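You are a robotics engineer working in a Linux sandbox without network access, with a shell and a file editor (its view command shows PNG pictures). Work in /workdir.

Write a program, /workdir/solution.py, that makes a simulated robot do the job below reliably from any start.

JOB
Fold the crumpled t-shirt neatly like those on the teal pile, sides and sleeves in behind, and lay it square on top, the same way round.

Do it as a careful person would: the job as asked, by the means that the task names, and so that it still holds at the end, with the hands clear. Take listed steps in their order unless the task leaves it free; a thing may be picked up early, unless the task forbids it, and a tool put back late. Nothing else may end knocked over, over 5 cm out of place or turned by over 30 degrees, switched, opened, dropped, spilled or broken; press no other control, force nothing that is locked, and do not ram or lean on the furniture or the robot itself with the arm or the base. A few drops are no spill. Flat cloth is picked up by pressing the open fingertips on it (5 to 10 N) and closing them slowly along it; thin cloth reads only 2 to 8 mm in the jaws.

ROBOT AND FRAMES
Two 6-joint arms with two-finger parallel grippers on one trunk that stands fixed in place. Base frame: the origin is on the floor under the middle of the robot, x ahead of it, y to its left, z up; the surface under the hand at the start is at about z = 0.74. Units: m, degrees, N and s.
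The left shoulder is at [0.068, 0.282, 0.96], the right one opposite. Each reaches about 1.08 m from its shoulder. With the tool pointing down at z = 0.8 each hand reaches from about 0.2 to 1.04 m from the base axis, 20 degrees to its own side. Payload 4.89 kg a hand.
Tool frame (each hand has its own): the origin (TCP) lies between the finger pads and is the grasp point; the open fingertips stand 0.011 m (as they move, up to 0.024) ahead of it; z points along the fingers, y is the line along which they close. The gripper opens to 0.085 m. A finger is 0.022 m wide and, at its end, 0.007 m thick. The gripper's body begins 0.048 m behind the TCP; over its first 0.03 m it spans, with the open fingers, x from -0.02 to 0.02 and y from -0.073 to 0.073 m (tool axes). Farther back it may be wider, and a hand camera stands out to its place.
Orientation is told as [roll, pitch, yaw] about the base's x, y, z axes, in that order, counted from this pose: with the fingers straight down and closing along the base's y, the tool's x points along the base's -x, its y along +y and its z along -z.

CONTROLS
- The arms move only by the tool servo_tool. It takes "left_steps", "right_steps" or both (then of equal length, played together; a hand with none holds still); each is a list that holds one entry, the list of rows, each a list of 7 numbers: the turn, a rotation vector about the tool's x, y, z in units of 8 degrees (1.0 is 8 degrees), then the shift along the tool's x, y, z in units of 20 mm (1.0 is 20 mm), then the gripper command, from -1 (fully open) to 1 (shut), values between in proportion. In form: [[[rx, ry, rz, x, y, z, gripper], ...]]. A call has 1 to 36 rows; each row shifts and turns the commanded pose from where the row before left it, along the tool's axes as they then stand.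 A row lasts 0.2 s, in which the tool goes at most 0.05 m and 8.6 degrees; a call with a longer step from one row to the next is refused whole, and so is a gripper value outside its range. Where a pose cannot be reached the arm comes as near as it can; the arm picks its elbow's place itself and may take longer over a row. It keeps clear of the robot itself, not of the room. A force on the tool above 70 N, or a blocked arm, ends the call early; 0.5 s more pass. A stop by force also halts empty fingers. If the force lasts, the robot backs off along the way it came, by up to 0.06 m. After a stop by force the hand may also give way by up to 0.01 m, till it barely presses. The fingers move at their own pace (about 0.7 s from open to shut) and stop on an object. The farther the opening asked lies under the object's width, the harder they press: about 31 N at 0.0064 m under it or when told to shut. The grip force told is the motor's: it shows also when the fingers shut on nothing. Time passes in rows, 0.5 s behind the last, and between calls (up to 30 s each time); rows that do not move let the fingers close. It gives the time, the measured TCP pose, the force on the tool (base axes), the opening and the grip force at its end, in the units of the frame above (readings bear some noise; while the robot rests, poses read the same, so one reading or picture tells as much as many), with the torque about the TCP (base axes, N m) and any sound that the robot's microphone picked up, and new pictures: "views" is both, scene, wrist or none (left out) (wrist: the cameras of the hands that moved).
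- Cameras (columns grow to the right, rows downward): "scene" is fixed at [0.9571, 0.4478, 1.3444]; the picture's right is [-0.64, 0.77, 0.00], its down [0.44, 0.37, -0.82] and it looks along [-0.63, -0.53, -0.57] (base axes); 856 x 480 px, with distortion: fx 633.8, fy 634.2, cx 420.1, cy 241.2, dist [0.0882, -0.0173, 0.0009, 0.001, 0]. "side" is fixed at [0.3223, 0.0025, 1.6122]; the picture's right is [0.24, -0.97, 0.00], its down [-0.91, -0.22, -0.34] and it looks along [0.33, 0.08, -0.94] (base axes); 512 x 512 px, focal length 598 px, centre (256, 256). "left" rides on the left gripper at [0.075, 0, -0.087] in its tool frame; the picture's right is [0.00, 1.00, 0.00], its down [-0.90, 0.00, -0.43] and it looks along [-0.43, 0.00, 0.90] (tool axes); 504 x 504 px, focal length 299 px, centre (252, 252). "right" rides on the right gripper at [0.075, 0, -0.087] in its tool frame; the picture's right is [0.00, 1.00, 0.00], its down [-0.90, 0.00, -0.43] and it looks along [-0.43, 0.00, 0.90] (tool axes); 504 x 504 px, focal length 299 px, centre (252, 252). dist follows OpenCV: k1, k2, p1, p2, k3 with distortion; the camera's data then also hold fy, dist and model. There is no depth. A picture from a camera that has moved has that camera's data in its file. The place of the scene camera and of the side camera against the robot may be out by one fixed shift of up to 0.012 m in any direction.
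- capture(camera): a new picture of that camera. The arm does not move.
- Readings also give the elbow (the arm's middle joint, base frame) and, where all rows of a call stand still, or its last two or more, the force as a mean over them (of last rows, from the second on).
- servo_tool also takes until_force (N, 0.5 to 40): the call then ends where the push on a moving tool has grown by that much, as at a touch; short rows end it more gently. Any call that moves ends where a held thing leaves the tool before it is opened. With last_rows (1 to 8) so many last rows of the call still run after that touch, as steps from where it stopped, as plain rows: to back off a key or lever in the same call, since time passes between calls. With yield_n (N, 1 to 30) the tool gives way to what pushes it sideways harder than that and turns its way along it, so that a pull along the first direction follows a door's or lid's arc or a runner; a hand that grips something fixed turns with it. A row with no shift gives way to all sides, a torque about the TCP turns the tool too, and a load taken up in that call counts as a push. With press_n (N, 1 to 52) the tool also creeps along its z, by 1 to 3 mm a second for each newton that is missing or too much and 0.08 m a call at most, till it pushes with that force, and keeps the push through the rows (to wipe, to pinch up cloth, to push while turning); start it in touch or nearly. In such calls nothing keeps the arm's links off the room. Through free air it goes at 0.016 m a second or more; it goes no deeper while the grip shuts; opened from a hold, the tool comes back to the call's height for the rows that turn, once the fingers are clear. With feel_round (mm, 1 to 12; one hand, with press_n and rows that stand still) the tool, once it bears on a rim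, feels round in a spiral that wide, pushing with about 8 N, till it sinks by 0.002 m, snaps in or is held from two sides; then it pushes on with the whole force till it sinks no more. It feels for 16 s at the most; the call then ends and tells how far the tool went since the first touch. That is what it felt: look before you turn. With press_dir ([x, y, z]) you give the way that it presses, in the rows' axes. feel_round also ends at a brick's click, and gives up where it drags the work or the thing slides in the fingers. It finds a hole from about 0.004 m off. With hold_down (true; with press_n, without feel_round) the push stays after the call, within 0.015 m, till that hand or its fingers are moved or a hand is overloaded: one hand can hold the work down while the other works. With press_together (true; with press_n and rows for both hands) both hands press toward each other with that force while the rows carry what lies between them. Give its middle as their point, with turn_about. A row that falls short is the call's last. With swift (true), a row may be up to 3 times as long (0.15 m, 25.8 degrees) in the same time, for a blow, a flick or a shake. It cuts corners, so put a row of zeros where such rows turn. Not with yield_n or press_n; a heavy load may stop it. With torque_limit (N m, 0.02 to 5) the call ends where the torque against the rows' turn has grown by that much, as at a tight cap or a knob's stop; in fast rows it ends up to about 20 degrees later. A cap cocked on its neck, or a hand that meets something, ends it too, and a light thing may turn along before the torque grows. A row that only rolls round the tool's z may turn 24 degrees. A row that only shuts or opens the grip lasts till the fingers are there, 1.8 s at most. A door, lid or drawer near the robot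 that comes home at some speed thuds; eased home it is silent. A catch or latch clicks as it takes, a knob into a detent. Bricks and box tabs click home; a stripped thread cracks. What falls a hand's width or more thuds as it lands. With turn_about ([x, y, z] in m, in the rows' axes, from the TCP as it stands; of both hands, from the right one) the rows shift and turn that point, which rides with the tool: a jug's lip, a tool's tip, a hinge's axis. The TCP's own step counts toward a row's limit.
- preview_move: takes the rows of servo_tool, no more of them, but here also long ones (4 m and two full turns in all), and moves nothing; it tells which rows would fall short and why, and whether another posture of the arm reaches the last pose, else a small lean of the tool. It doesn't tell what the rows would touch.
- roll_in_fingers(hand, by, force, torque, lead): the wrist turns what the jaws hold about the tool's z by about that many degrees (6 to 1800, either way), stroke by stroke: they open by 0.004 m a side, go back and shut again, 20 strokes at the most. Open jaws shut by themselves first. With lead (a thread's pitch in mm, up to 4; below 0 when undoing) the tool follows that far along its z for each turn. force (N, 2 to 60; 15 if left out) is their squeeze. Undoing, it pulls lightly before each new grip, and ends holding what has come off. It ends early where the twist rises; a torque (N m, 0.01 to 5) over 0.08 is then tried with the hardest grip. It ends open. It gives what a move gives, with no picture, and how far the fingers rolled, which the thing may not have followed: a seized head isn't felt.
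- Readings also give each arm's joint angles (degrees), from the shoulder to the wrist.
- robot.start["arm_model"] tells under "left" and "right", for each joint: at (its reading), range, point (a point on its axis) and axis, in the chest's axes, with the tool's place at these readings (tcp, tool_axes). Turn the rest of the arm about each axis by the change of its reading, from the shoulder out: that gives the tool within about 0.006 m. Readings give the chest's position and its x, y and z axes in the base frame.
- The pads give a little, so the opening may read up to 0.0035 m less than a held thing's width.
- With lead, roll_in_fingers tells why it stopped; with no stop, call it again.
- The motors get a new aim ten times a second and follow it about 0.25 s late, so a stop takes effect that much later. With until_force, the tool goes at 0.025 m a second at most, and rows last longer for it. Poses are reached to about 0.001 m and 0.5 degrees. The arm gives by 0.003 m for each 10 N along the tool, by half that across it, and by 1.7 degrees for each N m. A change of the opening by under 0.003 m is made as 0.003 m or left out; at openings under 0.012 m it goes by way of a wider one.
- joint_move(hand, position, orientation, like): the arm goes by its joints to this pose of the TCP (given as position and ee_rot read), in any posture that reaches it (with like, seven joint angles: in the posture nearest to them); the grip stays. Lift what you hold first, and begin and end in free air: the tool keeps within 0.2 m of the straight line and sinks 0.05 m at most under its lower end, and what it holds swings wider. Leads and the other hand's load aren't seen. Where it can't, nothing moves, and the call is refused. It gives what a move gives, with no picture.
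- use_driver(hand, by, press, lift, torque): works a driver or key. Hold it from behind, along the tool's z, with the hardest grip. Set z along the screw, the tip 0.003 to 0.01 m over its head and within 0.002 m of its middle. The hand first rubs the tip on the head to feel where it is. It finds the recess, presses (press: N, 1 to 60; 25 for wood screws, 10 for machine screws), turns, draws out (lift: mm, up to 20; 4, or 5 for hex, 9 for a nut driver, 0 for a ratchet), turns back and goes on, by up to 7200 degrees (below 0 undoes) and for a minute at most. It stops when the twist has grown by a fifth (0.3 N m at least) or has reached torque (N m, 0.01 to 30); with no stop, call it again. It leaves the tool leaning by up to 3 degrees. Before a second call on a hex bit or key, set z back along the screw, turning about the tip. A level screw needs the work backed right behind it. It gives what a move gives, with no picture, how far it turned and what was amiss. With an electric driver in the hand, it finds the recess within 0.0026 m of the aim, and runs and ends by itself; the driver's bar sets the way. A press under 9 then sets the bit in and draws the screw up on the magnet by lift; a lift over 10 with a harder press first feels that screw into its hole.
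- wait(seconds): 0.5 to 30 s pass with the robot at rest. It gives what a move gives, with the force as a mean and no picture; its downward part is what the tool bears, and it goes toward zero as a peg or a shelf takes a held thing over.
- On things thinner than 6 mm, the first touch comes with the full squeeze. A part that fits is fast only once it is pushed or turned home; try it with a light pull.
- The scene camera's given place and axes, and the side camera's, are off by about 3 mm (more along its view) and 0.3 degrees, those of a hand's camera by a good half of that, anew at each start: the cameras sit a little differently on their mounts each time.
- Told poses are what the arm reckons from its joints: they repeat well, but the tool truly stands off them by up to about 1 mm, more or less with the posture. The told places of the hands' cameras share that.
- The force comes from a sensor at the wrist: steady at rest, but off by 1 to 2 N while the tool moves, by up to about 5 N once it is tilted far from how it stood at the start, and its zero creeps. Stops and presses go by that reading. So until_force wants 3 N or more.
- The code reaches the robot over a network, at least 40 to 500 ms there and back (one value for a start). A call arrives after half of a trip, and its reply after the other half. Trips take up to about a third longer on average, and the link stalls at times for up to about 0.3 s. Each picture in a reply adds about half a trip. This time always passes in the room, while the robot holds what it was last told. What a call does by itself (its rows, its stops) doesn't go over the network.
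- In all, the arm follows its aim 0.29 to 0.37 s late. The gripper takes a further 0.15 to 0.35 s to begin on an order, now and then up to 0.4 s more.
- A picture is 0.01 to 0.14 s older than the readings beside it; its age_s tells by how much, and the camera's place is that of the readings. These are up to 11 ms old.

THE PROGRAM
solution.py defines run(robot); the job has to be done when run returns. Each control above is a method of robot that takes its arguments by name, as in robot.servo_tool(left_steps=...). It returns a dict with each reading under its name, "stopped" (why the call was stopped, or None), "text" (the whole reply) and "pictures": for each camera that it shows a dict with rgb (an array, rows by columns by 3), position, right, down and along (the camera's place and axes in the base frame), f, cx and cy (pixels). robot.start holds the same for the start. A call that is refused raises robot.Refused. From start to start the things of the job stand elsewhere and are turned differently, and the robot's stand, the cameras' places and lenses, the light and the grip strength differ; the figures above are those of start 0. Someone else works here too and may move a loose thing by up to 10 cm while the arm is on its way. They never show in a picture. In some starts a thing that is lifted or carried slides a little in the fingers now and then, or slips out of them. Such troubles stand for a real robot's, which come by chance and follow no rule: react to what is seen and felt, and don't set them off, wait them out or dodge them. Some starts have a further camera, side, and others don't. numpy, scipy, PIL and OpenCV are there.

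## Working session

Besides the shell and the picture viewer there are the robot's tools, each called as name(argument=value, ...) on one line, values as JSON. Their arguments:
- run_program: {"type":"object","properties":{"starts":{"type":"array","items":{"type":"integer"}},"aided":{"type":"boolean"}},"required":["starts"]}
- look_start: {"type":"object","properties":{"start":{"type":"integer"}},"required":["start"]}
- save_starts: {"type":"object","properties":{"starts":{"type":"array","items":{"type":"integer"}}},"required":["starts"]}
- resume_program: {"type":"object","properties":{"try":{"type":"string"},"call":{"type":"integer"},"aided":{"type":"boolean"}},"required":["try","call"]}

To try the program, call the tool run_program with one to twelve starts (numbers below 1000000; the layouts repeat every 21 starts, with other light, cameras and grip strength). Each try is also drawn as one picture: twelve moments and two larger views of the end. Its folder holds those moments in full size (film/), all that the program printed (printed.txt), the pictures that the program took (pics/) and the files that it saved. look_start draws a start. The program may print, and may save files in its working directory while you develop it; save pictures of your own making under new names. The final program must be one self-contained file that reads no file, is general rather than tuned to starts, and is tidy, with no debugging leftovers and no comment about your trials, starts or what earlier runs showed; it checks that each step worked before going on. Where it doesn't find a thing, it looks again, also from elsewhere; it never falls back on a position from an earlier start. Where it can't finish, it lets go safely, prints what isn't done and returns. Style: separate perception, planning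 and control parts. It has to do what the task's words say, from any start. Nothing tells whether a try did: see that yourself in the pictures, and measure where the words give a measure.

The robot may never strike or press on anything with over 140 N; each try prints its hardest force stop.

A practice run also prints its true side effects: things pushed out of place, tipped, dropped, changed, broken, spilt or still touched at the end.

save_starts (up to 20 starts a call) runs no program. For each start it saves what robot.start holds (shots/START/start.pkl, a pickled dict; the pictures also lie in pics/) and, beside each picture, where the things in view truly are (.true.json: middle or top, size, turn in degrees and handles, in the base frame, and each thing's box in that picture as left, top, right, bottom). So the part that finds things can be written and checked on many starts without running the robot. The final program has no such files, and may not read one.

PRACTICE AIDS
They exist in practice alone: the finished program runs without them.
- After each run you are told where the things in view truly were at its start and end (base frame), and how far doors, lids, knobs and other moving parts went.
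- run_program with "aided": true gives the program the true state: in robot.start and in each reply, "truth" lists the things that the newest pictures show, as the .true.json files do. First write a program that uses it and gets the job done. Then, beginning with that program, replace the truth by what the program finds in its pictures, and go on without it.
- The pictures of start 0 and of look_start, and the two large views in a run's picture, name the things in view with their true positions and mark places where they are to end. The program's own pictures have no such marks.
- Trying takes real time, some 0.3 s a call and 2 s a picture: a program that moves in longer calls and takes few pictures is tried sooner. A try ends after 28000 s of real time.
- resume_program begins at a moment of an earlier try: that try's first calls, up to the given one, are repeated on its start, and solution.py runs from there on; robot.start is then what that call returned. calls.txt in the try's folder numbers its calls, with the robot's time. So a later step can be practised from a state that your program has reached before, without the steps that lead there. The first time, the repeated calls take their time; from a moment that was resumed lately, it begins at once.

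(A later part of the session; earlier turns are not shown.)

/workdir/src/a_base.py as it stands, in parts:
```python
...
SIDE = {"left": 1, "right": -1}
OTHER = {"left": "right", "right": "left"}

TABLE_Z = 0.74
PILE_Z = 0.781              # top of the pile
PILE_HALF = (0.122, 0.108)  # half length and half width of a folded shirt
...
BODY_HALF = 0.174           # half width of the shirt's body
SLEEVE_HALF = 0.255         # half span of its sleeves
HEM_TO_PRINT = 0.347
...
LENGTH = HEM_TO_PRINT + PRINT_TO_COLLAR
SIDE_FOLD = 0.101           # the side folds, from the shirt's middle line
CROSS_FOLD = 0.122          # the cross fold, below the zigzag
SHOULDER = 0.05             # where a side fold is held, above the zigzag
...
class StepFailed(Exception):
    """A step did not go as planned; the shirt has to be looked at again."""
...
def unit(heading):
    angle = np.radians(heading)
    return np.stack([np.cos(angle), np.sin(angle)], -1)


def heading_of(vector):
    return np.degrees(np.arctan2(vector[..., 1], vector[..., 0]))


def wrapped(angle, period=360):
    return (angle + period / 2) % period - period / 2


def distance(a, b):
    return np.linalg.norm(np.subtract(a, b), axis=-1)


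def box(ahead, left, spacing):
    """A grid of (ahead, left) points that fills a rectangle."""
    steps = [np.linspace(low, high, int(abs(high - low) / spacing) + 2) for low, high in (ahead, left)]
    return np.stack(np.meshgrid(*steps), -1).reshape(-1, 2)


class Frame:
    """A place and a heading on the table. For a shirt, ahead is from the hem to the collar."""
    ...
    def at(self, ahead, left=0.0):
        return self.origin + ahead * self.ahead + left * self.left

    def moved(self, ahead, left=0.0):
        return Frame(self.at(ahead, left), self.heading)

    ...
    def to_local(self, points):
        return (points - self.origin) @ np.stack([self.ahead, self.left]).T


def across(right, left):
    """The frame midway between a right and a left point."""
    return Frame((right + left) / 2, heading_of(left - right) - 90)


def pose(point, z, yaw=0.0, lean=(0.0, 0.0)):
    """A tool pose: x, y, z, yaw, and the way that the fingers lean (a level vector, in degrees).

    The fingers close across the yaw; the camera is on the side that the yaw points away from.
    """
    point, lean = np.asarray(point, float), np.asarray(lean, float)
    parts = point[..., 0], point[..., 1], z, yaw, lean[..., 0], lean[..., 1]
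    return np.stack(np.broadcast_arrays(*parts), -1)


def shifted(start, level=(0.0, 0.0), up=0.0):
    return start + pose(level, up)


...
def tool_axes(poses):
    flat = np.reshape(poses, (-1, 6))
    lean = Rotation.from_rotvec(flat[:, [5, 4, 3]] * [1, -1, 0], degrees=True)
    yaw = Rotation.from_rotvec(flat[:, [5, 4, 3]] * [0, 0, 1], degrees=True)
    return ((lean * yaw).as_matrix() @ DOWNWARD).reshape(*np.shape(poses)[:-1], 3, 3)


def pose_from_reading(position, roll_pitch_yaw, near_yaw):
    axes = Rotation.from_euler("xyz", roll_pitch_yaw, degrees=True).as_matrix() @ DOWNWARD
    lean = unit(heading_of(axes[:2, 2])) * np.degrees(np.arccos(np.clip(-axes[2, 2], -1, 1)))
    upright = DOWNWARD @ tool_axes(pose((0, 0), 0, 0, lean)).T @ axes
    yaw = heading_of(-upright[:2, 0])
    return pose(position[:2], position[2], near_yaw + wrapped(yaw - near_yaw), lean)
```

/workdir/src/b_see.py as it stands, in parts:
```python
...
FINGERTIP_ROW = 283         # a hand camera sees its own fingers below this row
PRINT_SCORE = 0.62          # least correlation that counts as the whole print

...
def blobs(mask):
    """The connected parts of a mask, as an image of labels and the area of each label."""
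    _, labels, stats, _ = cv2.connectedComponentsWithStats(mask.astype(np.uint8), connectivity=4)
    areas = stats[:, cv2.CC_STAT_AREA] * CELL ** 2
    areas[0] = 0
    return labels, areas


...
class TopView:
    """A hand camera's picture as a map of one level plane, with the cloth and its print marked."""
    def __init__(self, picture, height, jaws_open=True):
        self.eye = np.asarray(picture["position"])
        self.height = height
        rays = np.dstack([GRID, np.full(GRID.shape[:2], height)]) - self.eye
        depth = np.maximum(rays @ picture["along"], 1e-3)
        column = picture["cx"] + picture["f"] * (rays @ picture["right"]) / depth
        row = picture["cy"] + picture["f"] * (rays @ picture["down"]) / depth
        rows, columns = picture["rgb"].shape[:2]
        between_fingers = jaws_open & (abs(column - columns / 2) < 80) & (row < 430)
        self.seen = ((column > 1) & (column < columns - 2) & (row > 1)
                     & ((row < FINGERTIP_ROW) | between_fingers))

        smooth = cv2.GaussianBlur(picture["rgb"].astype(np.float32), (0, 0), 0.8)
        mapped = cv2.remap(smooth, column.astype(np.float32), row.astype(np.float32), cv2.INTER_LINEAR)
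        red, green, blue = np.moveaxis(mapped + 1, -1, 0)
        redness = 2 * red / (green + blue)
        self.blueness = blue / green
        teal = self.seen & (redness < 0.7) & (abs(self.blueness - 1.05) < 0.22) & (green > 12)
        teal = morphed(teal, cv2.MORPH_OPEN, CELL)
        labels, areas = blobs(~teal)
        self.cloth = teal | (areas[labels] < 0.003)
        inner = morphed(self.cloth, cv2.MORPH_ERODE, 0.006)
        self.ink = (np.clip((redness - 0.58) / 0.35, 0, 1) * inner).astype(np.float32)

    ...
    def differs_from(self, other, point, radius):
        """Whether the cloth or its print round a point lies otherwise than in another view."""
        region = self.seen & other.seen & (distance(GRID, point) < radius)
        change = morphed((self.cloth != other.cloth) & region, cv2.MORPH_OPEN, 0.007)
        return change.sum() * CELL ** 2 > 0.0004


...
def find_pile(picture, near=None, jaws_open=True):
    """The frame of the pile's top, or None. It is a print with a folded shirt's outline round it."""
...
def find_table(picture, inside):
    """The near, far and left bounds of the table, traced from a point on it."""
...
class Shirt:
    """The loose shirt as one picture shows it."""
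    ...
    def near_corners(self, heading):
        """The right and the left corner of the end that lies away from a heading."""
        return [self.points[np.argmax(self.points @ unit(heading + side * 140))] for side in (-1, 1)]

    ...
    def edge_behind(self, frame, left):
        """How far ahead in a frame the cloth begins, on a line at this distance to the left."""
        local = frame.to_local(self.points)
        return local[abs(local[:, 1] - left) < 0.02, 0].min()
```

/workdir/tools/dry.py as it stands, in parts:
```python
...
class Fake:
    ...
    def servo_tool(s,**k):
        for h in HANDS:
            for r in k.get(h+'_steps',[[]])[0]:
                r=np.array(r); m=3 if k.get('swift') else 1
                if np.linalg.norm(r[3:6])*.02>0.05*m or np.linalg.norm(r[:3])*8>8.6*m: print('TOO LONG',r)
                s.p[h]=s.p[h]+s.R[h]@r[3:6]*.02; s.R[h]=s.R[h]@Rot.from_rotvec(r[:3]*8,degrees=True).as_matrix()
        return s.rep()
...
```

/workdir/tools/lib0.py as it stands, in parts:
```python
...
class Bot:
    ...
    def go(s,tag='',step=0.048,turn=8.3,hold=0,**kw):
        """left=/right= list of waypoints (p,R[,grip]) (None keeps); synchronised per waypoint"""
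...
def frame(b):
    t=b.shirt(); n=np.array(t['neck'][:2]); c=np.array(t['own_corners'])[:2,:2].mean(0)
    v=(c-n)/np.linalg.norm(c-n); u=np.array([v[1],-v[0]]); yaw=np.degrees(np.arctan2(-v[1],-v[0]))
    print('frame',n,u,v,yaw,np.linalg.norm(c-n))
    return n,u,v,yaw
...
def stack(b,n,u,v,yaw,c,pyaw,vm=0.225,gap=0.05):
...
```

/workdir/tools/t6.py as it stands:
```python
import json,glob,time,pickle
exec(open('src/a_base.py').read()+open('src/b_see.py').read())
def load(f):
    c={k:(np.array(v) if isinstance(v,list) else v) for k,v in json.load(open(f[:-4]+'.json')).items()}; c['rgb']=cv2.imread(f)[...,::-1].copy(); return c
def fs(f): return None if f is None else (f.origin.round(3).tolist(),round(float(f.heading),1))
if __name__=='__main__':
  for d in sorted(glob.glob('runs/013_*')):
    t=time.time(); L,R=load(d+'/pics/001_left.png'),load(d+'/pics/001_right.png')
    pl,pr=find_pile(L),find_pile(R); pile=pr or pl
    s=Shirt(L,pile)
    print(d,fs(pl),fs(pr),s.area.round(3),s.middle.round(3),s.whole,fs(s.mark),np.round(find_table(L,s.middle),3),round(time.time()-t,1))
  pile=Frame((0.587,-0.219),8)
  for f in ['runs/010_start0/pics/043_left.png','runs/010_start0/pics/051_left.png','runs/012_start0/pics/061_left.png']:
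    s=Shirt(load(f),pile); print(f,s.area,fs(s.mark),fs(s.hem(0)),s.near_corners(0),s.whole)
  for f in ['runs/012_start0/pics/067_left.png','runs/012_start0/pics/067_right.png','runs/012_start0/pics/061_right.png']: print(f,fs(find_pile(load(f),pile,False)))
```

View /workdir/view/a.png

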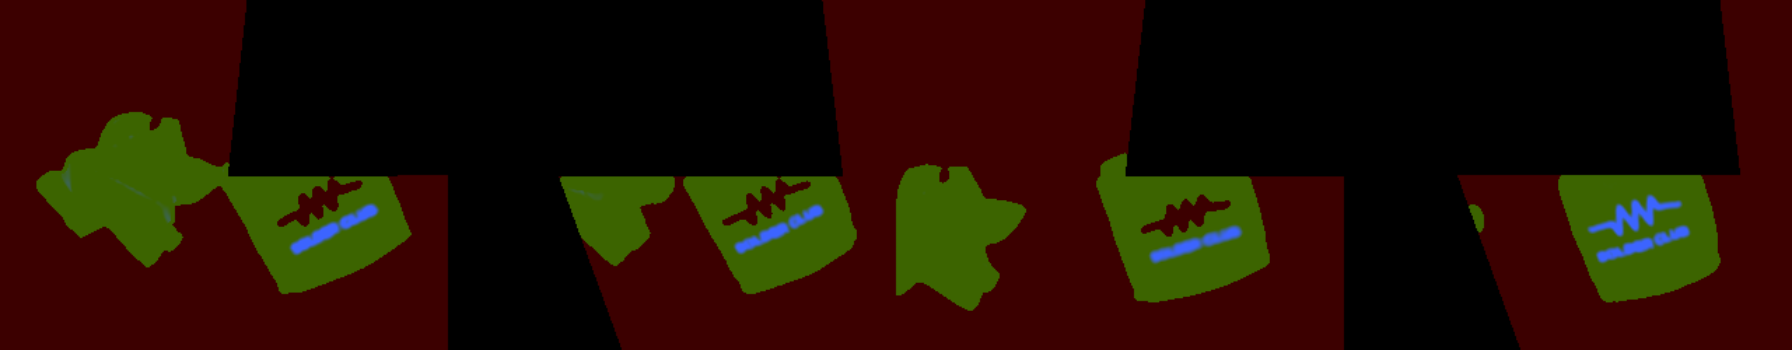

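```bash
cd /workdir; python3 - <<'E'
s=open('src/b_see.py').read()
s=s.replace("""        labels, areas = blobs(~teal)
        self.cloth = teal | (areas[labels] < 0.003)""","""        labels, areas = blobs(self.seen & ~teal)
        self.cloth = self.seen & (areas[labels] < 0.007)""").replace("PRINT_SCORE = 0.62 ","PRINT_SCORE = 0.75 ")
open('src/b_see.py','w').write(s)
E
python3 tools/t6.py
cat > src/c_plan.py <<'E'
# ------------------------------------------------------------------------------------------------
# Planning
# ------------------------------------------------------------------------------------------------

ARM_BASE = (0.06, 0.42, 0.96)   # of the left arm; the right one is its mirror image
ARM_REACH = 0.817               # upper arm and forearm
WRIST_BEHIND_TCP = 0.242
WRIST_ASIDE = 0.127
WRIST_LINK = 0.1
CAMERA = (0.075, 0.0, -0.087)   # in the tool frame
CAMERA_TILT = 25.5
CAMERA_CORNER = (0.1, 0.0, -0.065)
FINGERTIP = 0.025               # ahead of the TCP, with the jaws nearly shut
SPARE = 0.012                   # kept in hand at every limit of an arm

AIR_LEANS = np.array([0, 5, -5, 10, -10, 15, -15, 20, -20, 25, 30, 35, 40, 45, 50, 55, 60, 65, 70, 75])
PINCH_LEANS = np.array([0, 8, -8, 16, -16, 24, -24, 30, -30, 38, -38, 45, -45])


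class Room:
    """The table's bounds and the pile: where cloth may lie and where the hands can go."""

    def __init__(self, near=0.1, far=np.inf, left=np.inf, pile=None):
        self.near, self.far, self.left, self.pile = near, far, left, pile

    def slack(self, hand, poses):
        """How far poses lie within the arm's reach and clear of the robot, the walls and the table."""
        axes = tool_axes(poses)
        along = axes[..., 2]
        wrist = poses[..., :3] - WRIST_BEHIND_TCP * along
        arm = wrist - np.multiply(ARM_BASE, (1, SIDE[hand], 1))
        radius = np.hypot(arm[..., 0], arm[..., 1])
        plane = heading_of(arm) + SIDE[hand] * np.degrees(np.arcsin(np.minimum(1, WRIST_ASIDE / radius)))
        outward, normal = (np.insert(unit(plane + turn), 2, 0, -1) for turn in (0, 90))
        link = np.cross(along, normal)
        forearm_end = arm - WRIST_LINK * link / np.linalg.norm(link, axis=-1, keepdims=True)
        camera = poses[..., :3] + axes @ CAMERA_CORNER
        return np.min([
            ARM_REACH - np.hypot((forearm_end * outward).sum(-1), forearm_end[..., 2]),
            radius - 0.265,
            wrist[..., 0] - 0.14,
            (165 - abs(poses[..., 3] - plane)) / 500,
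            camera[..., 2] - TABLE_Z - 0.012,
            self.far - 0.07 - np.maximum(poses[..., 0], camera[..., 0] - 0.04),
            self.left - np.maximum(poses[..., 1] + 0.1, wrist[..., 1] + 0.19),
        ], axis=0)

    def easiest(self, hand, options, costs):
        """Of the poses along the last but one axis, the cheapest that is in reach, and its cost."""
        costs = costs + 1000 * np.maximum(0, SPARE - self.slack(hand, options))
        best = costs.argmin(-1)[..., None, None]
        return np.take_along_axis(options, best, -2)[..., 0, :], costs.min(-1)

    def in_air(self, hand, poses):
        """Poses leant to or from the arm's base as little as brings them within reach."""
        outward = unit(heading_of(poses[..., :2] - np.multiply(ARM_BASE[:2], (1, SIDE[hand]))))
        options = poses[..., None, :] + pose((0, 0), 0, 0, AIR_LEANS[:, None] * outward[..., None, :])
        return self.easiest(hand, options, (AIR_LEANS / 60) ** 2)

    def pinching(self, hand, point, yaw, top=TABLE_Z):
        """The pose with both fingertips on the cloth at a point, closing across the yaw.

        The tool leans only about its closing line. If the camera would come too low, it is turned round.
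        """
        leans = np.concatenate([PINCH_LEANS, [38, 45, 38, 45]])
        turns = np.concatenate([0 * PINCH_LEANS, [180, 180, -180, -180]])
        yaw = np.asarray(yaw, float)[..., None]
        angle = np.radians(leans)
        points = np.asarray(point)[..., None, :] - (0.022 * np.sin(angle))[:, None] * unit(yaw)
        heights = top + 0.003 + FINGERTIP * np.cos(angle) + 0.011 * abs(np.sin(angle))
        options = pose(points, heights, yaw + turns, leans[:, None] * unit(yaw))
        return self.easiest(hand, options, (leans / 30) ** 2 + abs(turns) / 180)

    def viewpoint(self, hand, target, height):
        """A pose from which the hand's camera has a target in the clear part of its picture."""
        xs = np.arange(min(target[0], self.far - 0.2) + 0.07, 0.3, -0.02)
        y = SIDE[hand] * np.clip(SIDE[hand] * target[1], -0.05, 0.5)
        y = min(y, self.left - 0.22)
        bearing = np.degrees(np.arctan2(target[0] - xs + CAMERA[0], height - CAMERA[2] - TABLE_Z))
        leans = np.outer(bearing - CAMERA_TILT + 15, (1, 0))
        options = pose(np.stack([xs, np.full_like(xs, y)], -1), height, 0, leans)
        return self.easiest(hand, options, 0.01 * np.arange(len(xs)))[0]

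    def crowding(self, points):
        """How far cloth at these points would stick out over the table's edges or on to the pile."""
        into_pile = np.min(np.add(PILE_HALF, 0.015) - abs(self.pile.to_local(points)), -1)
        return np.max([into_pile, self.near - points[..., 0], points[..., 0] - self.far + 0.03,
                       points[..., 1] - self.left + 0.03, 0 * into_pile], axis=0).max(-1)

    def place(self, headings, footprint, pinches, stations, preferred=0.0):
        """The frame in which cloth fits on the table and the hands reach what they have to.

        footprint: (ahead, left) points of the cloth; pinches: (hand, ahead, left, yaw);
        stations: (hand, ahead, left, z, yaw, weight) that the hands pass in the air.
        """
        xs = max(self.near, 0.36) + np.arange(0.01, 0.26, 0.015)
        ys = max(self.pile.origin[1], -0.3) + np.arange(0.1, 0.56, 0.015)
        x, y, heading = (values.ravel() for values in np.meshgrid(xs, ys, headings))
        origins, aheads, lefts = np.stack([x, y], -1), unit(heading), unit(heading + 90)
        cloth = origins[:, None] + footprint @ np.stack([aheads, lefts], 1)
        costs = 1000 * self.crowding(cloth) + ((heading - preferred) / 25) ** 2
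        costs += 4 * (x - 0.46) ** 2 + 4 * (y - 0.1) ** 2
        keep = np.argsort(costs)[:800]
        origins, aheads, lefts, heading, costs = (a[keep] for a in (origins, aheads, lefts, heading, costs))
        for hand, ahead, left, yaw in pinches:
            costs += self.pinching(hand, origins + ahead * aheads + left * lefts, heading + yaw)[1]
        for hand, ahead, left, z, yaw, weight in stations:
            poses = pose(origins + ahead * aheads + left * lefts, z, heading + yaw)
            costs += weight * self.in_air(hand, poses)[1]
        best = costs.argmin()
        return Frame(origins[best], float(heading[best]))

    def run_ahead(self, frame, half_span, z, longest):
        """How far ahead in a frame both hands get, at this height and spacing."""
        aheads = np.arange(longest, 0.1, -0.01)
        costs = sum(self.in_air(hand, pose(frame.at(aheads[:, None], SIDE[hand] * half_span), z,
                                           frame.heading))[1] for hand in HANDS)
        return aheads[np.argmin(np.maximum(costs, 3.5))]


HEM_INSET = 0.013           # a hem corner is held this far inside the hem
CORNER_HALF = BODY_HALF - 0.02
HEM_HOLD = 0.022            # where a side fold is held, above the hem
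HANG_Z = TABLE_Z + LENGTH + 0.01    # the collar of a shirt held by the hem just touches the table
STACK_HALF = 0.075          # half the spacing of the hands on the cross fold


def shirt_footprint(right, left, sleeve_right, sleeve_left, sleeves_from=0.27):
    return np.vstack([box((0, LENGTH - 0.03), (-right, left), 0.06),
                      box((sleeves_from, 0.39), (-sleeve_right, sleeve_left), 0.06)])


def plan_trail(room):
    """Where the shirt is drawn out by one corner; its far end lies at the frame's origin."""
    return room.place(np.arange(10, 81, 10), box((-0.02, 0.5), (-0.11, 0.11), 0.06),
                      [("right", 0.0, 0.05, 0), ("right", 0.14, 0.05, 0), ("right", 0.05, 0.05, -45)],
                      [("left", -0.03, 0, 1.36, 0, 1), ("left", 0.52, 0, 0.8, 0, 1)], preferred=40)


def plan_spread(room):
    """The frame of the hem for spreading the shirt out."""
    shoulder = HEM_TO_PRINT + SHOULDER
    footprint = shirt_footprint(BODY_HALF + 0.01, BODY_HALF + 0.01, SLEEVE_HALF - 0.01, SLEEVE_HALF, 0.2)
    pinches = [(hand, ahead, SIDE[hand] * CORNER_HALF, 0) for hand in HANDS for ahead in (0, 0.06)]
    pinches += [("right", 0.03, -SIDE_FOLD, 0), ("left", shoulder, -SIDE_FOLD, 0)]
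    stations = [(hand, 0.22, SIDE[hand] * 0.24, 0.8, 0, 1) for hand in HANDS]
    stations += [(hand, ahead, SIDE[hand] * 0.14, HANG_Z, 0, weight)
                 for hand in HANDS for ahead, weight in ((0.3, 0.5), (LENGTH + 0.02, 0.02))]
    return room.place(np.arange(-20, 21, 5), footprint - (0.01, 0), pinches, stations)


def plan_folding(room):
    """The frame of the hem for the shirt with its right side tucked in."""
    shoulder, fold = HEM_TO_PRINT + SHOULDER, HEM_TO_PRINT - CROSS_FOLD
    footprint = shirt_footprint(SIDE_FOLD + 0.045, BODY_HALF, SIDE_FOLD + 0.045, SLEEVE_HALF)
    pinches = [("right", HEM_HOLD, SIDE_FOLD + 0.015, 0), ("left", shoulder, SIDE_FOLD + 0.015, 0),
               ("right", HEM_HOLD, -SIDE_FOLD, 0), ("left", shoulder, -SIDE_FOLD, 0),
               ("right", fold, 0.015 - STACK_HALF, 90), ("left", fold, STACK_HALF, -90)]
    stations = [("right", HEM_HOLD, BODY_HALF + 0.02, 1.04, 0, 1), ("left", shoulder, SLEEVE_HALF, 1.13, 0, 1)]
    return room.place(np.arange(-20, 41, 5), footprint, pinches, stations)


E
cat > tools/t8.py <<'E'
import pickle,time
exec(''.join(open(f'src/{f}.py').read() for f in('a_base','b_see','c_plan')))
LAY={0:(.38,.587,-.219,8,.624),1:(.53,.72,-.08,-2,.8),2:(.29,.5,-.36,20,.626),3:(.43,.66,-.05,-13,.82),4:(.53,.82,.04,27,.93),5:(.33,.64,-.42,-8,.6),6:(.48,.8,.08,18,.98),7:(.43,.72,-.37,17,.6),8:(.58,.87,-.07,-7,.8),9:(.29,.49,-.23,31,.66),10:(.44,.69,-.09,6,.78),11:(.19,.52,-.32,16,.626),12:(.48,.81,-.06,25,.83),13:(.42,.65,.01,-14,.88),14:(.54,.75,-.15,0,.72),15:(.23,.48,-.28,-9,.6),16:(.49,.68,-.08,-5,.78),17:(.53,.70,.05,-3,.93),18:(.35,.65,-.38,2,.6),19:(.38,.6,-.36,9,.6)}
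src=open('src/c_plan.py').read().replace("        return Frame(origins[best], float","        print(f'{costs[best]:5.1f}/{self.crowding(cloth[keep[best]]):.3f}',end=' ')\n        return Frame(origins[best], float"); exec(src)
def fs(f): return f'({f.origin[0]:.2f},{f.origin[1]:5.2f},{f.heading:3.0f})'
for k,(x0,px,py,a,w) in LAY.items():
    t=time.time(); r=Room(x0,x0+.76,w,Frame((px,py),a)); print(k,end=': ')
    print(fs(plan_trail(r)),end=' | '); f=plan_spread(r); print(fs(f),f'{r.run_ahead(f,0.24,0.8,0.34):.2f} {r.run_ahead(f,0.14,HANG_Z,0.48):.2f}',end=' | '); print(fs(plan_folding(r)),round(time.time()-t,1))
E
python3 tools/t8.py
```

```text
runs/013_start0 None ([0.583, -0.217], 8.0) 0.035 [0.63  0.031] True None [0.382 1.136 0.624] 0.4
runs/013_start11 None ([0.514, -0.324], 15.0) 0.033 [0.409 0.068] False None [0.308 0.94  0.626] 0.3
runs/013_start17 ([0.693, 0.051], -4.5) ([0.697, 0.046], -4.0) 0.036 [0.827 0.393] True None [0.53  1.292 0.932] 0.3
runs/013_start2 None ([0.51, -0.363], 19.5) 0.037 [0.515 0.014] True None [0.306 1.042 0.626] 0.3
runs/013_start4 ([0.818, 0.042], 27.0) ([0.818, 0.041], 25.5) 0.035 [0.854 0.313] True None [0.532 1.296 0.928] 0.4
runs/013_start5 None ([0.64, -0.413], -8.0) 0.035 [ 0.611 -0.002] True None [0.332 1.094 0.586] 0.5
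runs/013_start6 ([0.798, 0.082], 17.5) ([0.798, 0.08], 17.5) 0.035 [0.777 0.445] True None [0.484 1.248 0.98 ] 0.3
runs/013_start8 None ([0.862, -0.071], -7.5) 0.033 [0.866 0.243] False None [0.578 1.342 0.778] 0.4
runs/010_start0/pics/043_left.png 0.14726799999999998 ([0.782, 0.2], -3.5) ([0.477, 0.219], 3.6) [array([0.48800001, 0.042     ]), array([0.46599999, 0.396     ])] False
runs/010_start0/pics/051_left.png 0.094556 ([0.78, 0.164], -1.5) None [array([0.52999997, 0.094     ]), array([0.52600002, 0.34599999])] False
runs/012_start0/pics/061_left.png 0.08983999999999999 ([0.784, 0.17], -3.5) None [array([0.46399999, 0.102     ]), array([0.46799999, 0.32600001])] True
runs/012_start0/pics/067_left.png None
runs/012_start0/pics/067_right.png None
runs/012_start0/pics/061_right.png ([0.583, -0.217], 8.0)
0:   0.0/-0.000 (0.48, 0.08, 40) |   0.0/-0.000 (0.39, 0.17,  0) 0.34 0.48 |   0.0/-0.000 (0.45, 0.11,  0) 0.6
1:   0.4/-0.000 (0.63, 0.14, 50) |   1.9/-0.000 (0.54, 0.29,  0) 0.34 0.39 |   0.4/-0.000 (0.54, 0.20,  0) 0.7
2:   0.0/-0.000 (0.46, 0.09, 40) |   0.0/-0.000 (0.43, 0.10,  0) 0.34 0.48 |   0.0/-0.000 (0.46, 0.10,  0) 0.7
3:   0.1/-0.000 (0.53, 0.20, 40) |   0.6/-0.000 (0.44, 0.34,  0) 0.34 0.46 |   0.2/-0.000 (0.47, 0.23,  5) 0.8
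4:   0.9/-0.000 (0.63, 0.21, 40) |  17.4/-0.000 (0.54, 0.46,  0) 0.34 0.26 |  23.9/-0.000 (0.57, 0.32,  5) 1.0
5:   0.0/-0.000 (0.46, 0.05, 40) |   0.0/-0.000 (0.43, 0.10,  0) 0.34 0.48 |   0.0/-0.000 (0.46, 0.10,  0) 0.9
6:   0.8/-0.000 (0.58, 0.24, 40) |   8.2/-0.000 (0.49, 0.48,  0) 0.34 0.29 |   5.5/-0.000 (0.52, 0.33, 10) 0.9
7:   0.0/-0.000 (0.53, 0.05, 40) |   0.0/-0.000 (0.44, 0.09,  0) 0.34 0.48 |   0.0/-0.000 (0.46, 0.10,  0) 0.9
8:   0.8/-0.000 (0.68, 0.14, 40) |   3.6/-0.000 (0.59, 0.32,  0) 0.34 0.33 |   1.6/-0.000 (0.59, 0.23,  0) 0.9
9:   0.0/-0.000 (0.46, 0.09, 40) |   0.0/-0.000 (0.41, 0.12,  0) 0.34 0.48 |   0.0/-0.000 (0.46, 0.09,  0) 0.9
10:   0.0/-0.000 (0.54, 0.13, 40) |   0.3/-0.000 (0.45, 0.30,  0) 0.34 0.48 |   0.1/-0.000 (0.47, 0.18,  5) 0.9
11:   0.0/-0.000 (0.46, 0.09, 40) |   0.0/-0.000 (0.39, 0.09,  0) 0.34 0.48 |   0.0/-0.000 (0.46, 0.10,  0) 0.9
12:   0.1/-0.000 (0.58, 0.11, 40) |   1.8/-0.000 (0.49, 0.36,  0) 0.34 0.40 |   0.3/-0.000 (0.51, 0.22,  5) 0.9
13:   0.4/-0.000 (0.52, 0.26, 40) |   1.2/-0.000 (0.47, 0.43,-10) 0.34 0.45 |   0.7/-0.000 (0.47, 0.29,  5) 0.9
14:   0.3/-0.000 (0.64, 0.09, 40) |   1.3/-0.000 (0.55, 0.22,  0) 0.34 0.43 |   0.5/-0.000 (0.55, 0.13,  0) 1.0
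15:   0.0/-0.000 (0.46, 0.06, 40) |   0.0/-0.000 (0.41, 0.07,  0) 0.34 0.48 |   0.0/-0.000 (0.46, 0.10,  0) 0.9
16:   0.2/-0.000 (0.59, 0.16, 40) |   1.1/-0.000 (0.50, 0.29,  0) 0.34 0.43 |   0.2/-0.000 (0.50, 0.20,  0) 0.9
17:   2.0/-0.000 (0.65, 0.26, 60) |   5.2/-0.000 (0.54, 0.42,  0) 0.34 0.29 |  21.0/-0.000 (0.56, 0.33,  5) 0.9
18:   0.0/-0.000 (0.46, 0.05, 40) |   0.0/-0.000 (0.43, 0.10,  0) 0.34 0.48 |   0.0/-0.000 (0.46, 0.10,  0) 0.9
19:   0.0/-0.000 (0.48, 0.05, 40) |   0.0/-0.000 (0.43, 0.10,  0) 0.34 0.48 |   0.0/-0.000 (0.45, 0.10,  0) 0.9
```

```bash
cd /workdir; python3 - <<'E'
s=open('src/a_base.py').read()
s=s.replace('''"""A tool pose: x, y, z, yaw, and the way that the fingers lean (a level vector, in degrees).''','''"""A tool pose: x, y, z of the fingertips, yaw, and the fingers' lean (a level vector, in degrees).''')
s=s.replace('''    return pose(position[:2], position[2], near_yaw + wrapped(yaw - near_yaw), lean)''','''    tip = position + FINGERTIP * axes[:, 2]
    return pose(tip[:2], tip[2], near_yaw + wrapped(yaw - near_yaw), lean)''')
s=s.replace('''OTHER = {"left": "right", "right": "left"}
''','''FINGERTIP = 0.025           # ahead of the TCP, with the jaws nearly shut
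''')
open('src/a_base.py','w').write(s)
s=open('src/c_plan.py').read()
s=s.replace("WRIST_BEHIND_TCP = 0.242","WRIST_BEHIND_TIP = 0.267").replace("WRIST_BEHIND_TCP","WRIST_BEHIND_TIP")
s=s.replace("CAMERA = (0.075, 0.0, -0.087)   # in the tool frame","CAMERA = (0.075, 0.0, -0.112)   # from the fingertips, in the tool's axes").replace("(0.1, 0.0, -0.065)","(0.1, 0.0, -0.09)")
s=s.replace("FINGERTIP = 0.025               # ahead of the TCP, with the jaws nearly shut\n","")
s=s.replace("AIR_LEANS = np.array([0, 5, -5, 10, -10, 15, -15, 20, -20, 25, 30, 35, 40, 45, 50, 55, 60, 65, 70, 75])","AIR_LEANS = np.arange(-45, 76, 5)")
s=s.replace("""        angle = np.radians(leans)
        points = np.asarray(point)[..., None, :] - (0.022 * np.sin(angle))[:, None] * unit(yaw)
        heights = top + 0.003 + FINGERTIP * np.cos(angle) + 0.011 * abs(np.sin(angle))
        options = pose(points, heights, yaw + turns, leans[:, None] * unit(yaw))""","""        heights = top + 0.003 + 0.011 * abs(np.sin(np.radians(leans)))
        options = pose(np.asarray(point)[..., None, :], heights, yaw + turns, leans[:, None] * unit(yaw))""")
s=s.replace("HANG_Z = TABLE_Z + LENGTH + 0.01 ","HANG_Z = TABLE_Z + LENGTH - 0.01 ")
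s=s.replace('''("left", -0.03, 0, 1.36, 0, 1), ("left", 0.52, 0, 0.8, 0, 1)''','''("left", -0.03, 0, 1.33, 0, 1), ("left", 0.52, 0, 0.77, 0, 1)''').replace("SIDE[hand] * 0.24, 0.8, 0, 1","SIDE[hand] * 0.24, 0.77, 0, 1")
s=s.replace('''BODY_HALF + 0.02, 1.04, 0, 1), ("left", shoulder, SLEEVE_HALF, 1.13, 0, 1)''','''BODY_HALF + 0.02, 1.0, 0, 0.2), ("left", shoulder, SLEEVE_HALF, 1.11, 0, 1)''')
open('src/c_plan.py','w').write(s)
E
cat > src/d_ctl.py <<'E'
# ------------------------------------------------------------------------------------------------
# Control
# ------------------------------------------------------------------------------------------------

JAWS_OPEN = 0.085
PINCH_GAP = 0.04
PINCH_PRESS = 6             # N
STRETCH_FORCE = 3           # N
MAX_ROWS = 36
ROW_TURN = 7.5              # degrees in a row
FAST, STEADY, SLOW = 0.048, 0.036, 0.022    # metres in a row


class Arms:
    """Moves the two hands together along paths of poses, and pinches and releases cloth."""

    def __init__(self, robot, room):
        self.robot, self.room = robot, room
        self.reply = robot.start
        self.yaw = {hand: self.reply[f"{hand}_ee_rot"][2] for hand in HANDS}
        self.gap = {hand: 0.0 if self.reply[f"{hand}_finger_gap"] < 0.012 else JAWS_OPEN for hand in HANDS}

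    def at(self, hand):
        return pose_from_reading(self.reply[f"{hand}_position"], self.reply[f"{hand}_ee_rot"], self.yaw[hand])

    def picture(self, hand):
        return self.reply["pictures"][hand]

    def spacing(self):
        return distance(*(self.at(hand)[:3] for hand in HANDS))

    def servo(self, poses, gaps, **options):
        """One call of the servo: for each hand a pose and a jaw gap for every row."""
        steps = {}
        for hand, path in poses.items():
            path = np.vstack([self.at(hand), path])
            axes = tool_axes(path)
            back = axes[:-1].transpose(0, 2, 1)
            turns = Rotation.from_matrix(back @ axes[1:]).as_rotvec(degrees=True)
            shifts = np.einsum("nij,nj->ni", back, np.diff(path[:, :3] - FINGERTIP * axes[..., 2], axis=0))
            grips = 1 - 2 * np.broadcast_to(gaps[hand], len(turns)) / JAWS_OPEN
            steps[f"{hand}_steps"] = [np.column_stack([turns / 8, shifts / 0.02, grips]).tolist()]
        try:
            self.reply = self.robot.servo_tool(**steps, **options)
        except self.robot.Refused as refusal:
            raise StepFailed(f"a move was refused: {refusal}") from refusal
        for hand, path in poses.items():
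            self.yaw[hand], self.gap[hand] = path[-1][3], np.ravel(gaps[hand])[-1]

    def rows(self, paths, speed):
        """Poses for each row through the waypoints, which the hands pass at the same moments."""
        hands = list(paths)
        start = np.array([self.at(hand) for hand in hands])
        knots = [start]
        for goal in np.stack([np.atleast_2d(paths[hand]) for hand in hands], 1):
            count = int(distance(goal[:, :3], start[:, :3]).max() / 0.14) + 1
            knots += list(np.linspace(start, goal, count + 1)[1:])
            start = goal
        knots = np.array(knots)
        for index, hand in enumerate(hands):
            knots[1:, index] = self.room.in_air(hand, knots[1:, index])[0]
        rows = []
        for start, goal in zip(knots, knots[1:]):
            turn = distance(goal[:, 3:], start[:, 3:])
            travel = distance(goal[:, :3], start[:, :3]) + FINGERTIP * np.radians(turn)
            count = max(1, int(np.ceil(max(travel.max() / speed, turn.max() / ROW_TURN))))
            rows += list(np.linspace(start, goal, count + 1)[1:])
        return dict(zip(hands, np.swapaxes(rows, 0, 1)))

    def move(self, paths, speed=FAST, gap=None, look=False):
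        """Go through waypoints. A repeated waypoint is a pause of one row."""
        rows = self.rows(paths, speed)
        gaps = {hand: self.gap[hand] if gap is None else gap for hand in rows}
        if look:
            rows = {hand: np.vstack([path, path[-1]]) for hand, path in rows.items()}
        total = len(next(iter(rows.values())))
        for first in range(0, total, MAX_ROWS):
            part = {hand: path[first:first + MAX_ROWS] for hand, path in rows.items()}
            self.servo(part, gaps, **({"views": "wrist"} if look and first + MAX_ROWS >= total else {}))
            if self.reply["stopped"]:
                raise StepFailed(self.reply["stopped"])
            for hand, path in part.items():
                if distance(self.at(hand)[:3], path[-1, :3]) > 0.02:
                    raise StepFailed(f"the {hand} hand fell short")
        self.check_holds()

    def check_holds(self):
        for hand in HANDS:
            if self.gap[hand] == 0 and self.reply[f"{hand}_finger_gap"] < 0.001:
                raise StepFailed(f"the {hand} hand holds no cloth")

    def press(self, gaps, hands, force):
        """Press the fingertips down on the cloth while the jaws go through these gaps."""
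        here = {hand: self.at(hand) for hand in hands}
        down = -np.mean([tool_axes(here[hand])[2] for hand in hands], axis=0)
        self.servo({hand: [here[hand]] * len(gaps) for hand in hands}, dict.fromkeys(hands, gaps),
                   press_n=force, press_dir=(down / np.linalg.norm(down)).tolist())

    def pinch(self, grips, gap):
        """From above the poses, set the open fingertips on the cloth and close them along it."""
        self.move({hand: [shifted(grip, up=0.012), grip] for hand, grip in grips.items()}, gap=gap)
        self.press(gap * np.array([1, 1, 0.75, 0.5, 0.25, 0]), list(grips), PINCH_PRESS)
        self.check_holds()

    def unpinch(self, hands):
        """Open the jaws along the table, which smooths the pinched ridge out again, and rise."""
        self.press(PINCH_GAP * np.array([0, 0, 0.35, 0.65, 0.9, 1.1]), hands, PINCH_PRESS / 2)
        self.move({hand: shifted(self.at(hand), up=0.08) for hand in hands})

    def release(self, hands, gap=0.035, sweep=(0.0, 0.0)):
        """Open the jaws, stroke the ridge over by a level sweep, and rise."""
        paths = {}
        for hand in hands:
            here = self.at(hand)
            paths[hand] = [here] * 4 + [shifted(here, sweep, 0.006), shifted(here, sweep, 0.09)]
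        self.move(paths, gap=gap)

    def stretch(self, hand, limit):
        """Draw one hand away from the other till the cloth between them is taut; gives their spacing."""
        here, there = self.at(hand), self.at(HANDS[1 - HANDS.index(hand)])
        away = unit(heading_of(here - there))
        travel = np.arange(0.005, max(limit - self.spacing(), 0.006), 0.005)[:MAX_ROWS]
        self.servo({hand: shifted(here, travel[:, None] * away)}, {hand: 0.0}, until_force=STRETCH_FORCE)
        self.check_holds()
        return self.spacing()

    def let_go(self):
        """Lower what is still held, open both hands and lift them clear."""
        for hand in HANDS:
            here = self.at(hand)
            held = self.gap[hand] == 0 and self.reply[f"{hand}_finger_gap"] > 0.001
            low = pose(here[:2], min(here[2], PILE_Z + 0.06), here[3]) if held else here
            clear = pose(here[:2], max(low[2] + 0.1, 0.95), here[3])
            self.gap[hand] = 0.0 if held else PINCH_GAP
            for path, gap in (([low], None), ([low] * 4 + [clear], PINCH_GAP)):
                try:
                    self.move({hand: path}, gap=gap)
                except StepFailed:
                    continue


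E
cat > src/e_job.py <<'E'
# ------------------------------------------------------------------------------------------------
# The job
# ------------------------------------------------------------------------------------------------

LOOK_Z = 1.28
SURVEY = [((0.66, 0.36), (0.66, -0.26)), ((0.85, 0.3), (0.85, -0.1)), ((0.45, 0.2), (0.45, -0.35))]


class Folding:
    def __init__(self, robot):
        self.room = Room()
        self.arms = Arms(robot, self.room)
        self.focus = None       # where the shirt is expected
        self.turn = {}          # for each hand, its yaw less the heading of what it holds

    # Looking

    def survey(self):
        """Find the pile, the shirt and the table's bounds."""
        for targets in SURVEY:
            self.arms.move({hand: self.room.viewpoint(hand, target, LOOK_Z)
                            for hand, target in zip(HANDS, targets)}, gap=JAWS_OPEN, look=True)
            pictures = [self.arms.picture(hand) for hand in ("right", "left")]
            self.room.pile = self.room.pile or find_pile(pictures[0]) or find_pile(pictures[1])
            if self.room.pile is None:
                continue
            shirt = max((Shirt(picture, self.room.pile) for picture in pictures), key=lambda seen: seen.area)
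            if shirt.found:
                self.focus = shirt.middle
                self.room.near, self.room.far, self.room.left = find_table(pictures[1], shirt.middle)
                return
        raise StepFailed("the shirt or the pile was not found")

    def look(self, hand="left"):
        """Look at the whole shirt with one hand; if that is the left, the right looks at the pile."""
        shirt = None
        for height in (LOOK_Z, LOOK_Z + 0.06):
            views = {hand: self.room.viewpoint(hand, self.focus, height)}
            if hand == "left":
                x, y = self.room.pile.origin
                views["right"] = self.room.viewpoint("right", (x, min(y, views["left"][1] - 0.28)), 1.15)
            self.arms.move(views, gap=JAWS_OPEN, look=True)
            self.room.pile = find_pile(self.arms.picture("right"), self.room.pile) or self.room.pile
            shirt = Shirt(self.arms.picture(hand), self.room.pile)
            if shirt.found:
                self.focus = (shirt.points.min(0) + shirt.points.max(0)) / 2
                if shirt.whole:
                    break
        if not shirt.found:
            raise StepFailed("the shirt is not in sight")
        return shirt

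    # Handling

    def grasp(self, shirt, targets, gap=PINCH_GAP):
        """Pinch the shirt at a point for each hand, closing across the target frame's heading."""
        grips = {hand: self.room.pinching(hand, target.origin, target.heading)[0]
                 for hand, target in targets.items()}
        self.arms.move({hand: shifted(grip, up=0.1) for hand, grip in grips.items()}, gap=gap, look=True)
        for hand, grip in grips.items():
            close_up = TopView(self.arms.picture(hand), shirt.view.height, jaws_open=False)
            if close_up.differs_from(shirt.view, grip[:2], 0.05):
                raise StepFailed("the shirt has moved")
        self.arms.pinch(grips, gap)
        self.turn.update({hand: grips[hand][3] - targets[hand].heading for hand in grips})
        return grips

    def grasp_corner(self, shirt, hand, scores):
        """Pinch the corner with the highest score; the heading of what is held is out of the cloth."""
        tip = shirt.tip(scores)
        yaw = wrapped(tip.heading - 25, 180) + 25
        self.grasp(shirt, {hand: Frame(tip.at(0.025), yaw)})
        self.turn[hand] = wrapped(self.turn[hand] + yaw - tip.heading - 180)

    def holding(self, hand, point, z, heading, lean=(0.0, 0.0)):
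        """The pose that has what a hand holds at a point and at this heading."""
        return pose(point, z, heading + self.turn[hand], lean)

    def trail(self, shirt, heading):
        """Hang the shirt from its outermost corner towards a heading and draw it out on the table."""
        offsets = shirt.points - shirt.middle
        self.grasp_corner(shirt, "left", offsets @ unit(heading) + np.linalg.norm(offsets, axis=1))
        lane = plan_trail(self.room)
        stations = [(-0.03, 1.34)] * 5 + [(-0.01, 1.275), (0.48, 0.83), (0.52, 0.77)]
        path = [pose(lane.at(ahead), z, wrapped(lane.heading + self.turn["left"])) for ahead, z in stations]
        self.arms.move({"left": [shifted(self.arms.at("left"), up=0.25), *path]})
        self.focus = lane.at(0.14)

    def hang_between_corners(self):
        """Stretch the shirt between the two held corners and lay it down, moving away from the robot."""
        hem = plan_spread(self.room)

        def pair(ahead, z, span):
            middle = min(0.0, 0.24 - span / 2)
            return {hand: pose(hem.at(ahead, middle + SIDE[hand] * span / 2), z,
                               wrapped(hem.heading + SIDE[hand] * 90 + self.turn[hand])) for hand in HANDS}

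        loose = min(self.arms.spacing() - 0.01, 0.43)
        raised = {hand: shifted(self.arms.at(hand), up=0.15) for hand in HANDS}
        self.follow([raised] + [pair(0.0, 1.22, loose)] * 3)
        span = self.arms.stretch("right", 0.6) - 0.012
        run = self.room.run_ahead(hem, 0.24, 0.77, 0.34)
        stations = [(-0.03, 1.14)] * 4 + [(-0.02, 1.09), (run - 0.04, 1.125 - run), (run, 0.77)]
        self.follow([pair(ahead, z, span) for ahead, z in stations], STEADY)
        self.focus = hem.at(0.16)
        return hem

    def shake_out(self, shirt, heading):
        """Go from corner to corner till the shirt hangs by its sleeves and lies with its hem to the robot."""
        self.trail(shirt, heading)
        shirt = self.look("right")
        scores = distance(shirt.points, self.arms.at("left")[:2])
        for _ in range(3):
            self.grasp_corner(shirt, "right", scores)
            hem = self.hang_between_corners()
            self.arms.release(["right"])
            shirt = self.look("right")
            if shirt.hem(hem.heading):
                break
            scores = -hem.to_local(shirt.points)[:, 0]
        self.arms.release(["left"])
        return shirt

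    def follow(self, waypoints, speed=FAST, **options):
        self.arms.move({hand: [waypoint[hand] for waypoint in waypoints] for hand in HANDS}, speed, **options)

    def spread(self, shirt, hem):
        """Hang the shirt from its hem corners and lay it out flat, moving towards the robot.

        Where the hands can't go as far as the collar should lie, the spare length is laid in a pleat.
        """
        corners = dict(zip(("right", "left"), shirt.near_corners(hem.heading)))
        grips = self.grasp(shirt, {hand: Frame(corner, hem.heading).moved(HEM_INSET, -SIDE[hand] * 0.02)
                                   for hand, corner in corners.items()})
        goal = plan_spread(self.room)

        def pair(ahead, z, span):
            return {hand: self.holding(hand, goal.at(ahead, SIDE[hand] * span / 2), z, goal.heading)
                    for hand in HANDS}

        loose = self.arms.spacing() - PINCH_GAP
        self.follow([pair(0.05, 0.86, loose), pair(0.24, HANG_Z + 0.05, loose)])
        span = self.arms.stretch("right", loose + 0.05) - 0.01
        run = self.room.run_ahead(goal, span / 2, HANG_Z + 0.02, LENGTH + 0.02)
        stations = [(run, HANG_Z + 0.04)] * 5 + [(run - 0.005, HANG_Z)]
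        pleat = (LENGTH + 0.02 - run) / 2
        if pleat > 0.01:
            turning = HANG_Z - (run - 0.075)
            stations += [(0.07, turning), (0.07 + pleat, turning - pleat)]
        stations += [(0.05, TABLE_Z + 0.035), (HEM_INSET, TABLE_Z + 0.016)]
        down = {hand: self.room.pinching(hand, goal.at(HEM_INSET, SIDE[hand] * span / 2), goal.heading)[0]
                for hand in grips}
        self.follow([pair(ahead, z, span) for ahead, z in stations] + [down], STEADY)
        self.arms.unpinch(HANDS)
        self.focus = goal.at(run / 2)

    def side_line(self, frame, span, lefts, z):
        """The right hand near the hem and the left one at the shoulder, each so far left in a frame."""
        shoulder, hem = np.broadcast_to(lefts, 2)
        ahead = HEM_HOLD + np.sqrt(span ** 2 - (shoulder - hem) ** 2)
        return {"left": self.holding("left", frame.at(ahead, shoulder), TABLE_Z + z, frame.heading),
                "right": self.holding("right", frame.at(HEM_HOLD, hem), TABLE_Z + z, frame.heading)}

    def tuck_right(self, shirt, hem):
        """Hang the shirt from its right fold line and lay it down over the trailing side and sleeve."""
        foot = hem.moved(shirt.edge_behind(hem, -SIDE_FOLD) + HEM_HOLD, -SIDE_FOLD)
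        self.grasp(shirt, {"left": shirt.mark.moved(SHOULDER, -SIDE_FOLD), "right": foot})
        goal = plan_folding(self.room)
        raised = {hand: shifted(self.arms.at(hand), 0.02 * hem.left, 0.05) for hand in HANDS}
        loose = max(self.arms.spacing() - 0.005, HEM_TO_PRINT + SHOULDER - HEM_HOLD - 0.03)
        self.follow([raised, self.side_line(goal, loose, 0.15, 0.38)])
        span = self.arms.stretch("left", loose + 0.06) - 0.012
        stations = [((0.275, 0.2), 0.37)] * 4 + [((0.27, 0.2), 0.335), (0.195, 0.255), (-0.045, 0.03)]
        stations += [(0.016 - SIDE_FOLD, 0.014)]
        self.follow([self.side_line(goal, span, *station) for station in stations], STEADY)
        self.arms.release(HANDS, 0.02, -0.025 * goal.left)
        self.focus = goal.at(LENGTH / 2, 0.06)

    def tuck_left(self, shirt, corner):
        """Lift the left fold line over the body and lower it outwards over the trailing side and sleeve."""
        axis = Frame(corner, heading_of(shirt.mark.at(0, -SIDE_FOLD) - corner)).moved(0, SIDE_FOLD)
        foot = axis.moved(shirt.edge_behind(axis, SIDE_FOLD) + HEM_HOLD, SIDE_FOLD)
        top = shirt.mark.moved(SHOULDER, SIDE_FOLD)
        self.grasp(shirt, {"left": top, "right": foot})
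        line = Frame(foot.origin, heading_of(top.origin - foot.origin)).moved(-HEM_HOLD)
        span = self.arms.spacing() + 0.003
        stations = [(-0.02, 0.04)] + [(-0.165, 0.168)] * 3 + [(-0.15, 0.135), (-0.03, 0.03), (0.0, 0.014)]
        self.follow([self.side_line(line, span, *station) for station in stations], STEADY)
        self.arms.release(HANDS, 0.02, 0.025 * line.left)
        self.focus = axis.at(LENGTH / 2)

    def stack(self, shirt, fold):
        """Lift the shirt across its middle and lay it on the pile, so that the hem half goes under."""
        self.grasp(shirt, {hand: Frame(fold.at(0, SIDE[hand] * STACK_HALF), fold.heading - SIDE[hand] * 90)
                           for hand in HANDS}, gap=0.05)

        def pair(frame, ahead, z, lean=0):
            return {hand: self.holding(hand, frame.at(ahead, SIDE[hand] * STACK_HALF), PILE_Z + z,
                                       frame.heading - SIDE[hand] * 90, lean * frame.ahead) for hand in HANDS}

        run = self.room.run_ahead(self.room.pile, STACK_HALF, PILE_Z + 0.24, 0.13)
        self.follow([pair(fold, 0, 0.27)] + [pair(self.room.pile, run, 0.26)] * 4, STEADY, look=True)
        for hand in ("left", "right"):
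            self.room.pile = find_pile(self.arms.picture(hand), self.room.pile, jaws_open=False) or self.room.pile
        pile = self.room.pile
        stations = [(run, 0.25, 0), (run - 0.004, 0.215, 10), (-0.07, 0.035, 40), (-0.1, 0.018, 45)]
        self.follow([pair(pile, *station) for station in stations], SLOW)
        self.arms.release(HANDS, 0.022, -0.03 * pile.ahead)


E
cat > src/z_dev.py <<'E'
import time
class Spy:
    def __init__(s,robot):
        s.r=robot; s.start=robot.start; s.Refused=robot.Refused; s.n=0; s.t0=time.time(); s.truth=robot.start.get('truth')
    def __getattr__(s,name):
        def call(**k):
            r=getattr(s.r,name)(**k); s.n+=1
            import sys; f=sys._getframe(1); names=[]
            while f and f.f_code.co_name!='run': names.append(f.f_code.co_name); f=f.f_back
            tag='/'.join(n for n in names[::-1] if n not in('servo','move','follow'))
            if 'left_position' in r:
                print(f"[{s.n}] {tag} t={r['t']} real={time.time()-s.t0:.0f}",' | '.join(f"{h[0]} {np.round(r[h+'_position'],3).tolist()} {np.round(r[h+'_ee_rot']).astype(int).tolist()} F{np.linalg.norm(r[h+'_force']):.0f} g{r[h+'_finger_gap']*1000:.1f}" for h in HANDS),(r['stopped'] or '')[:90],*[l[:260] for l in r['text'].split('\n') if 'out of reach' in l],flush=True)
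            return r
        return call
def fs(f): return None if f is None else (f.origin.round(3).tolist(),round(float(f.heading),1))
def tell(job,s): print('SHIRT area',round(s.area,3),'whole',s.whole,'mark',fs(s.mark),'hem',fs(s.hem(0)),'corners',np.round(s.near_corners(0),3).tolist(),'pile',fs(job.room.pile),flush=True); return s
def final(job):
    r=job.room; job.arms.move({'left':pose((0.5,min(r.pile.origin[1]+0.45,r.left-0.25)),1.1),'right':r.viewpoint('right',r.pile.origin,1.1)},gap=JAWS_OPEN,look=True)
E
cat > tools/r1.py <<'E'
def run(robot):
    job=Folding(Spy(robot))
    try:
        job.survey(); r=job.room; print('ROOM',r.near,r.far,r.left,fs(r.pile))
        for k in range(3):
            try:
                s=job.shake_out(tell(job,job.look()),90); break
            except StepFailed as e:
                print('FAILED',e); job.arms.let_go()
        tell(job,s); hem=s.hem(0) or across(*s.near_corners(0))
        job.spread(s,hem); s=tell(job,job.look())
        job.tuck_right(s,s.hem(s.mark.heading) or across(*s.near_corners(s.mark.heading))); s=tell(job,job.look())
        job.tuck_left(s,s.near_corners(s.mark.heading)[0]); s=tell(job,job.look())
        axis=Frame(s.mark.origin,heading_of(s.mark.origin-np.mean(s.near_corners(s.mark.heading),0)))
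        fold=axis.moved(-CROSS_FOLD); loc=fold.to_local(s.points); w=loc[abs(loc[:,0])<0.01,1]
        job.stack(s,fold.moved(0,(w.min()+w.max())/2)); final(job)
    except (StepFailed,AttributeError) as e:
        print('FAILED',repr(e))
E
cat > build.sh <<'E'
#!/bin/bash
cd /workdir; cat src/a_base.py src/b_see.py src/c_plan.py src/d_ctl.py src/e_job.py "$@" > solution.py; python3 -m py_compile solution.py
E
chmod +x build.sh; ./build.sh src/z_dev.py tools/r1.py; python3 tools/t8.py | sed -n '5p;7p;9p;18p'
```

```text
4:   0.9/-0.000 (0.63, 0.21, 40) |   4.1/-0.000 (0.54, 0.46,  0) 0.34 0.30 |  20.7/-0.000 (0.57, 0.32,  5) 0.7
6:   0.8/-0.000 (0.58, 0.24, 40) |   3.5/-0.000 (0.49, 0.48,  0) 0.34 0.33 |   4.8/-0.000 (0.52, 0.33, 10) 0.7
8:   0.8/-0.000 (0.68, 0.14, 40) |   2.9/-0.000 (0.59, 0.33,  0) 0.34 0.35 |   1.3/-0.000 (0.59, 0.23,  0) 0.7
17:   1.9/-0.000 (0.65, 0.26, 60) |   3.3/-0.000 (0.54, 0.42,  0) 0.34 0.33 |  17.8/-0.000 (0.56, 0.33,  5) 1.0
```

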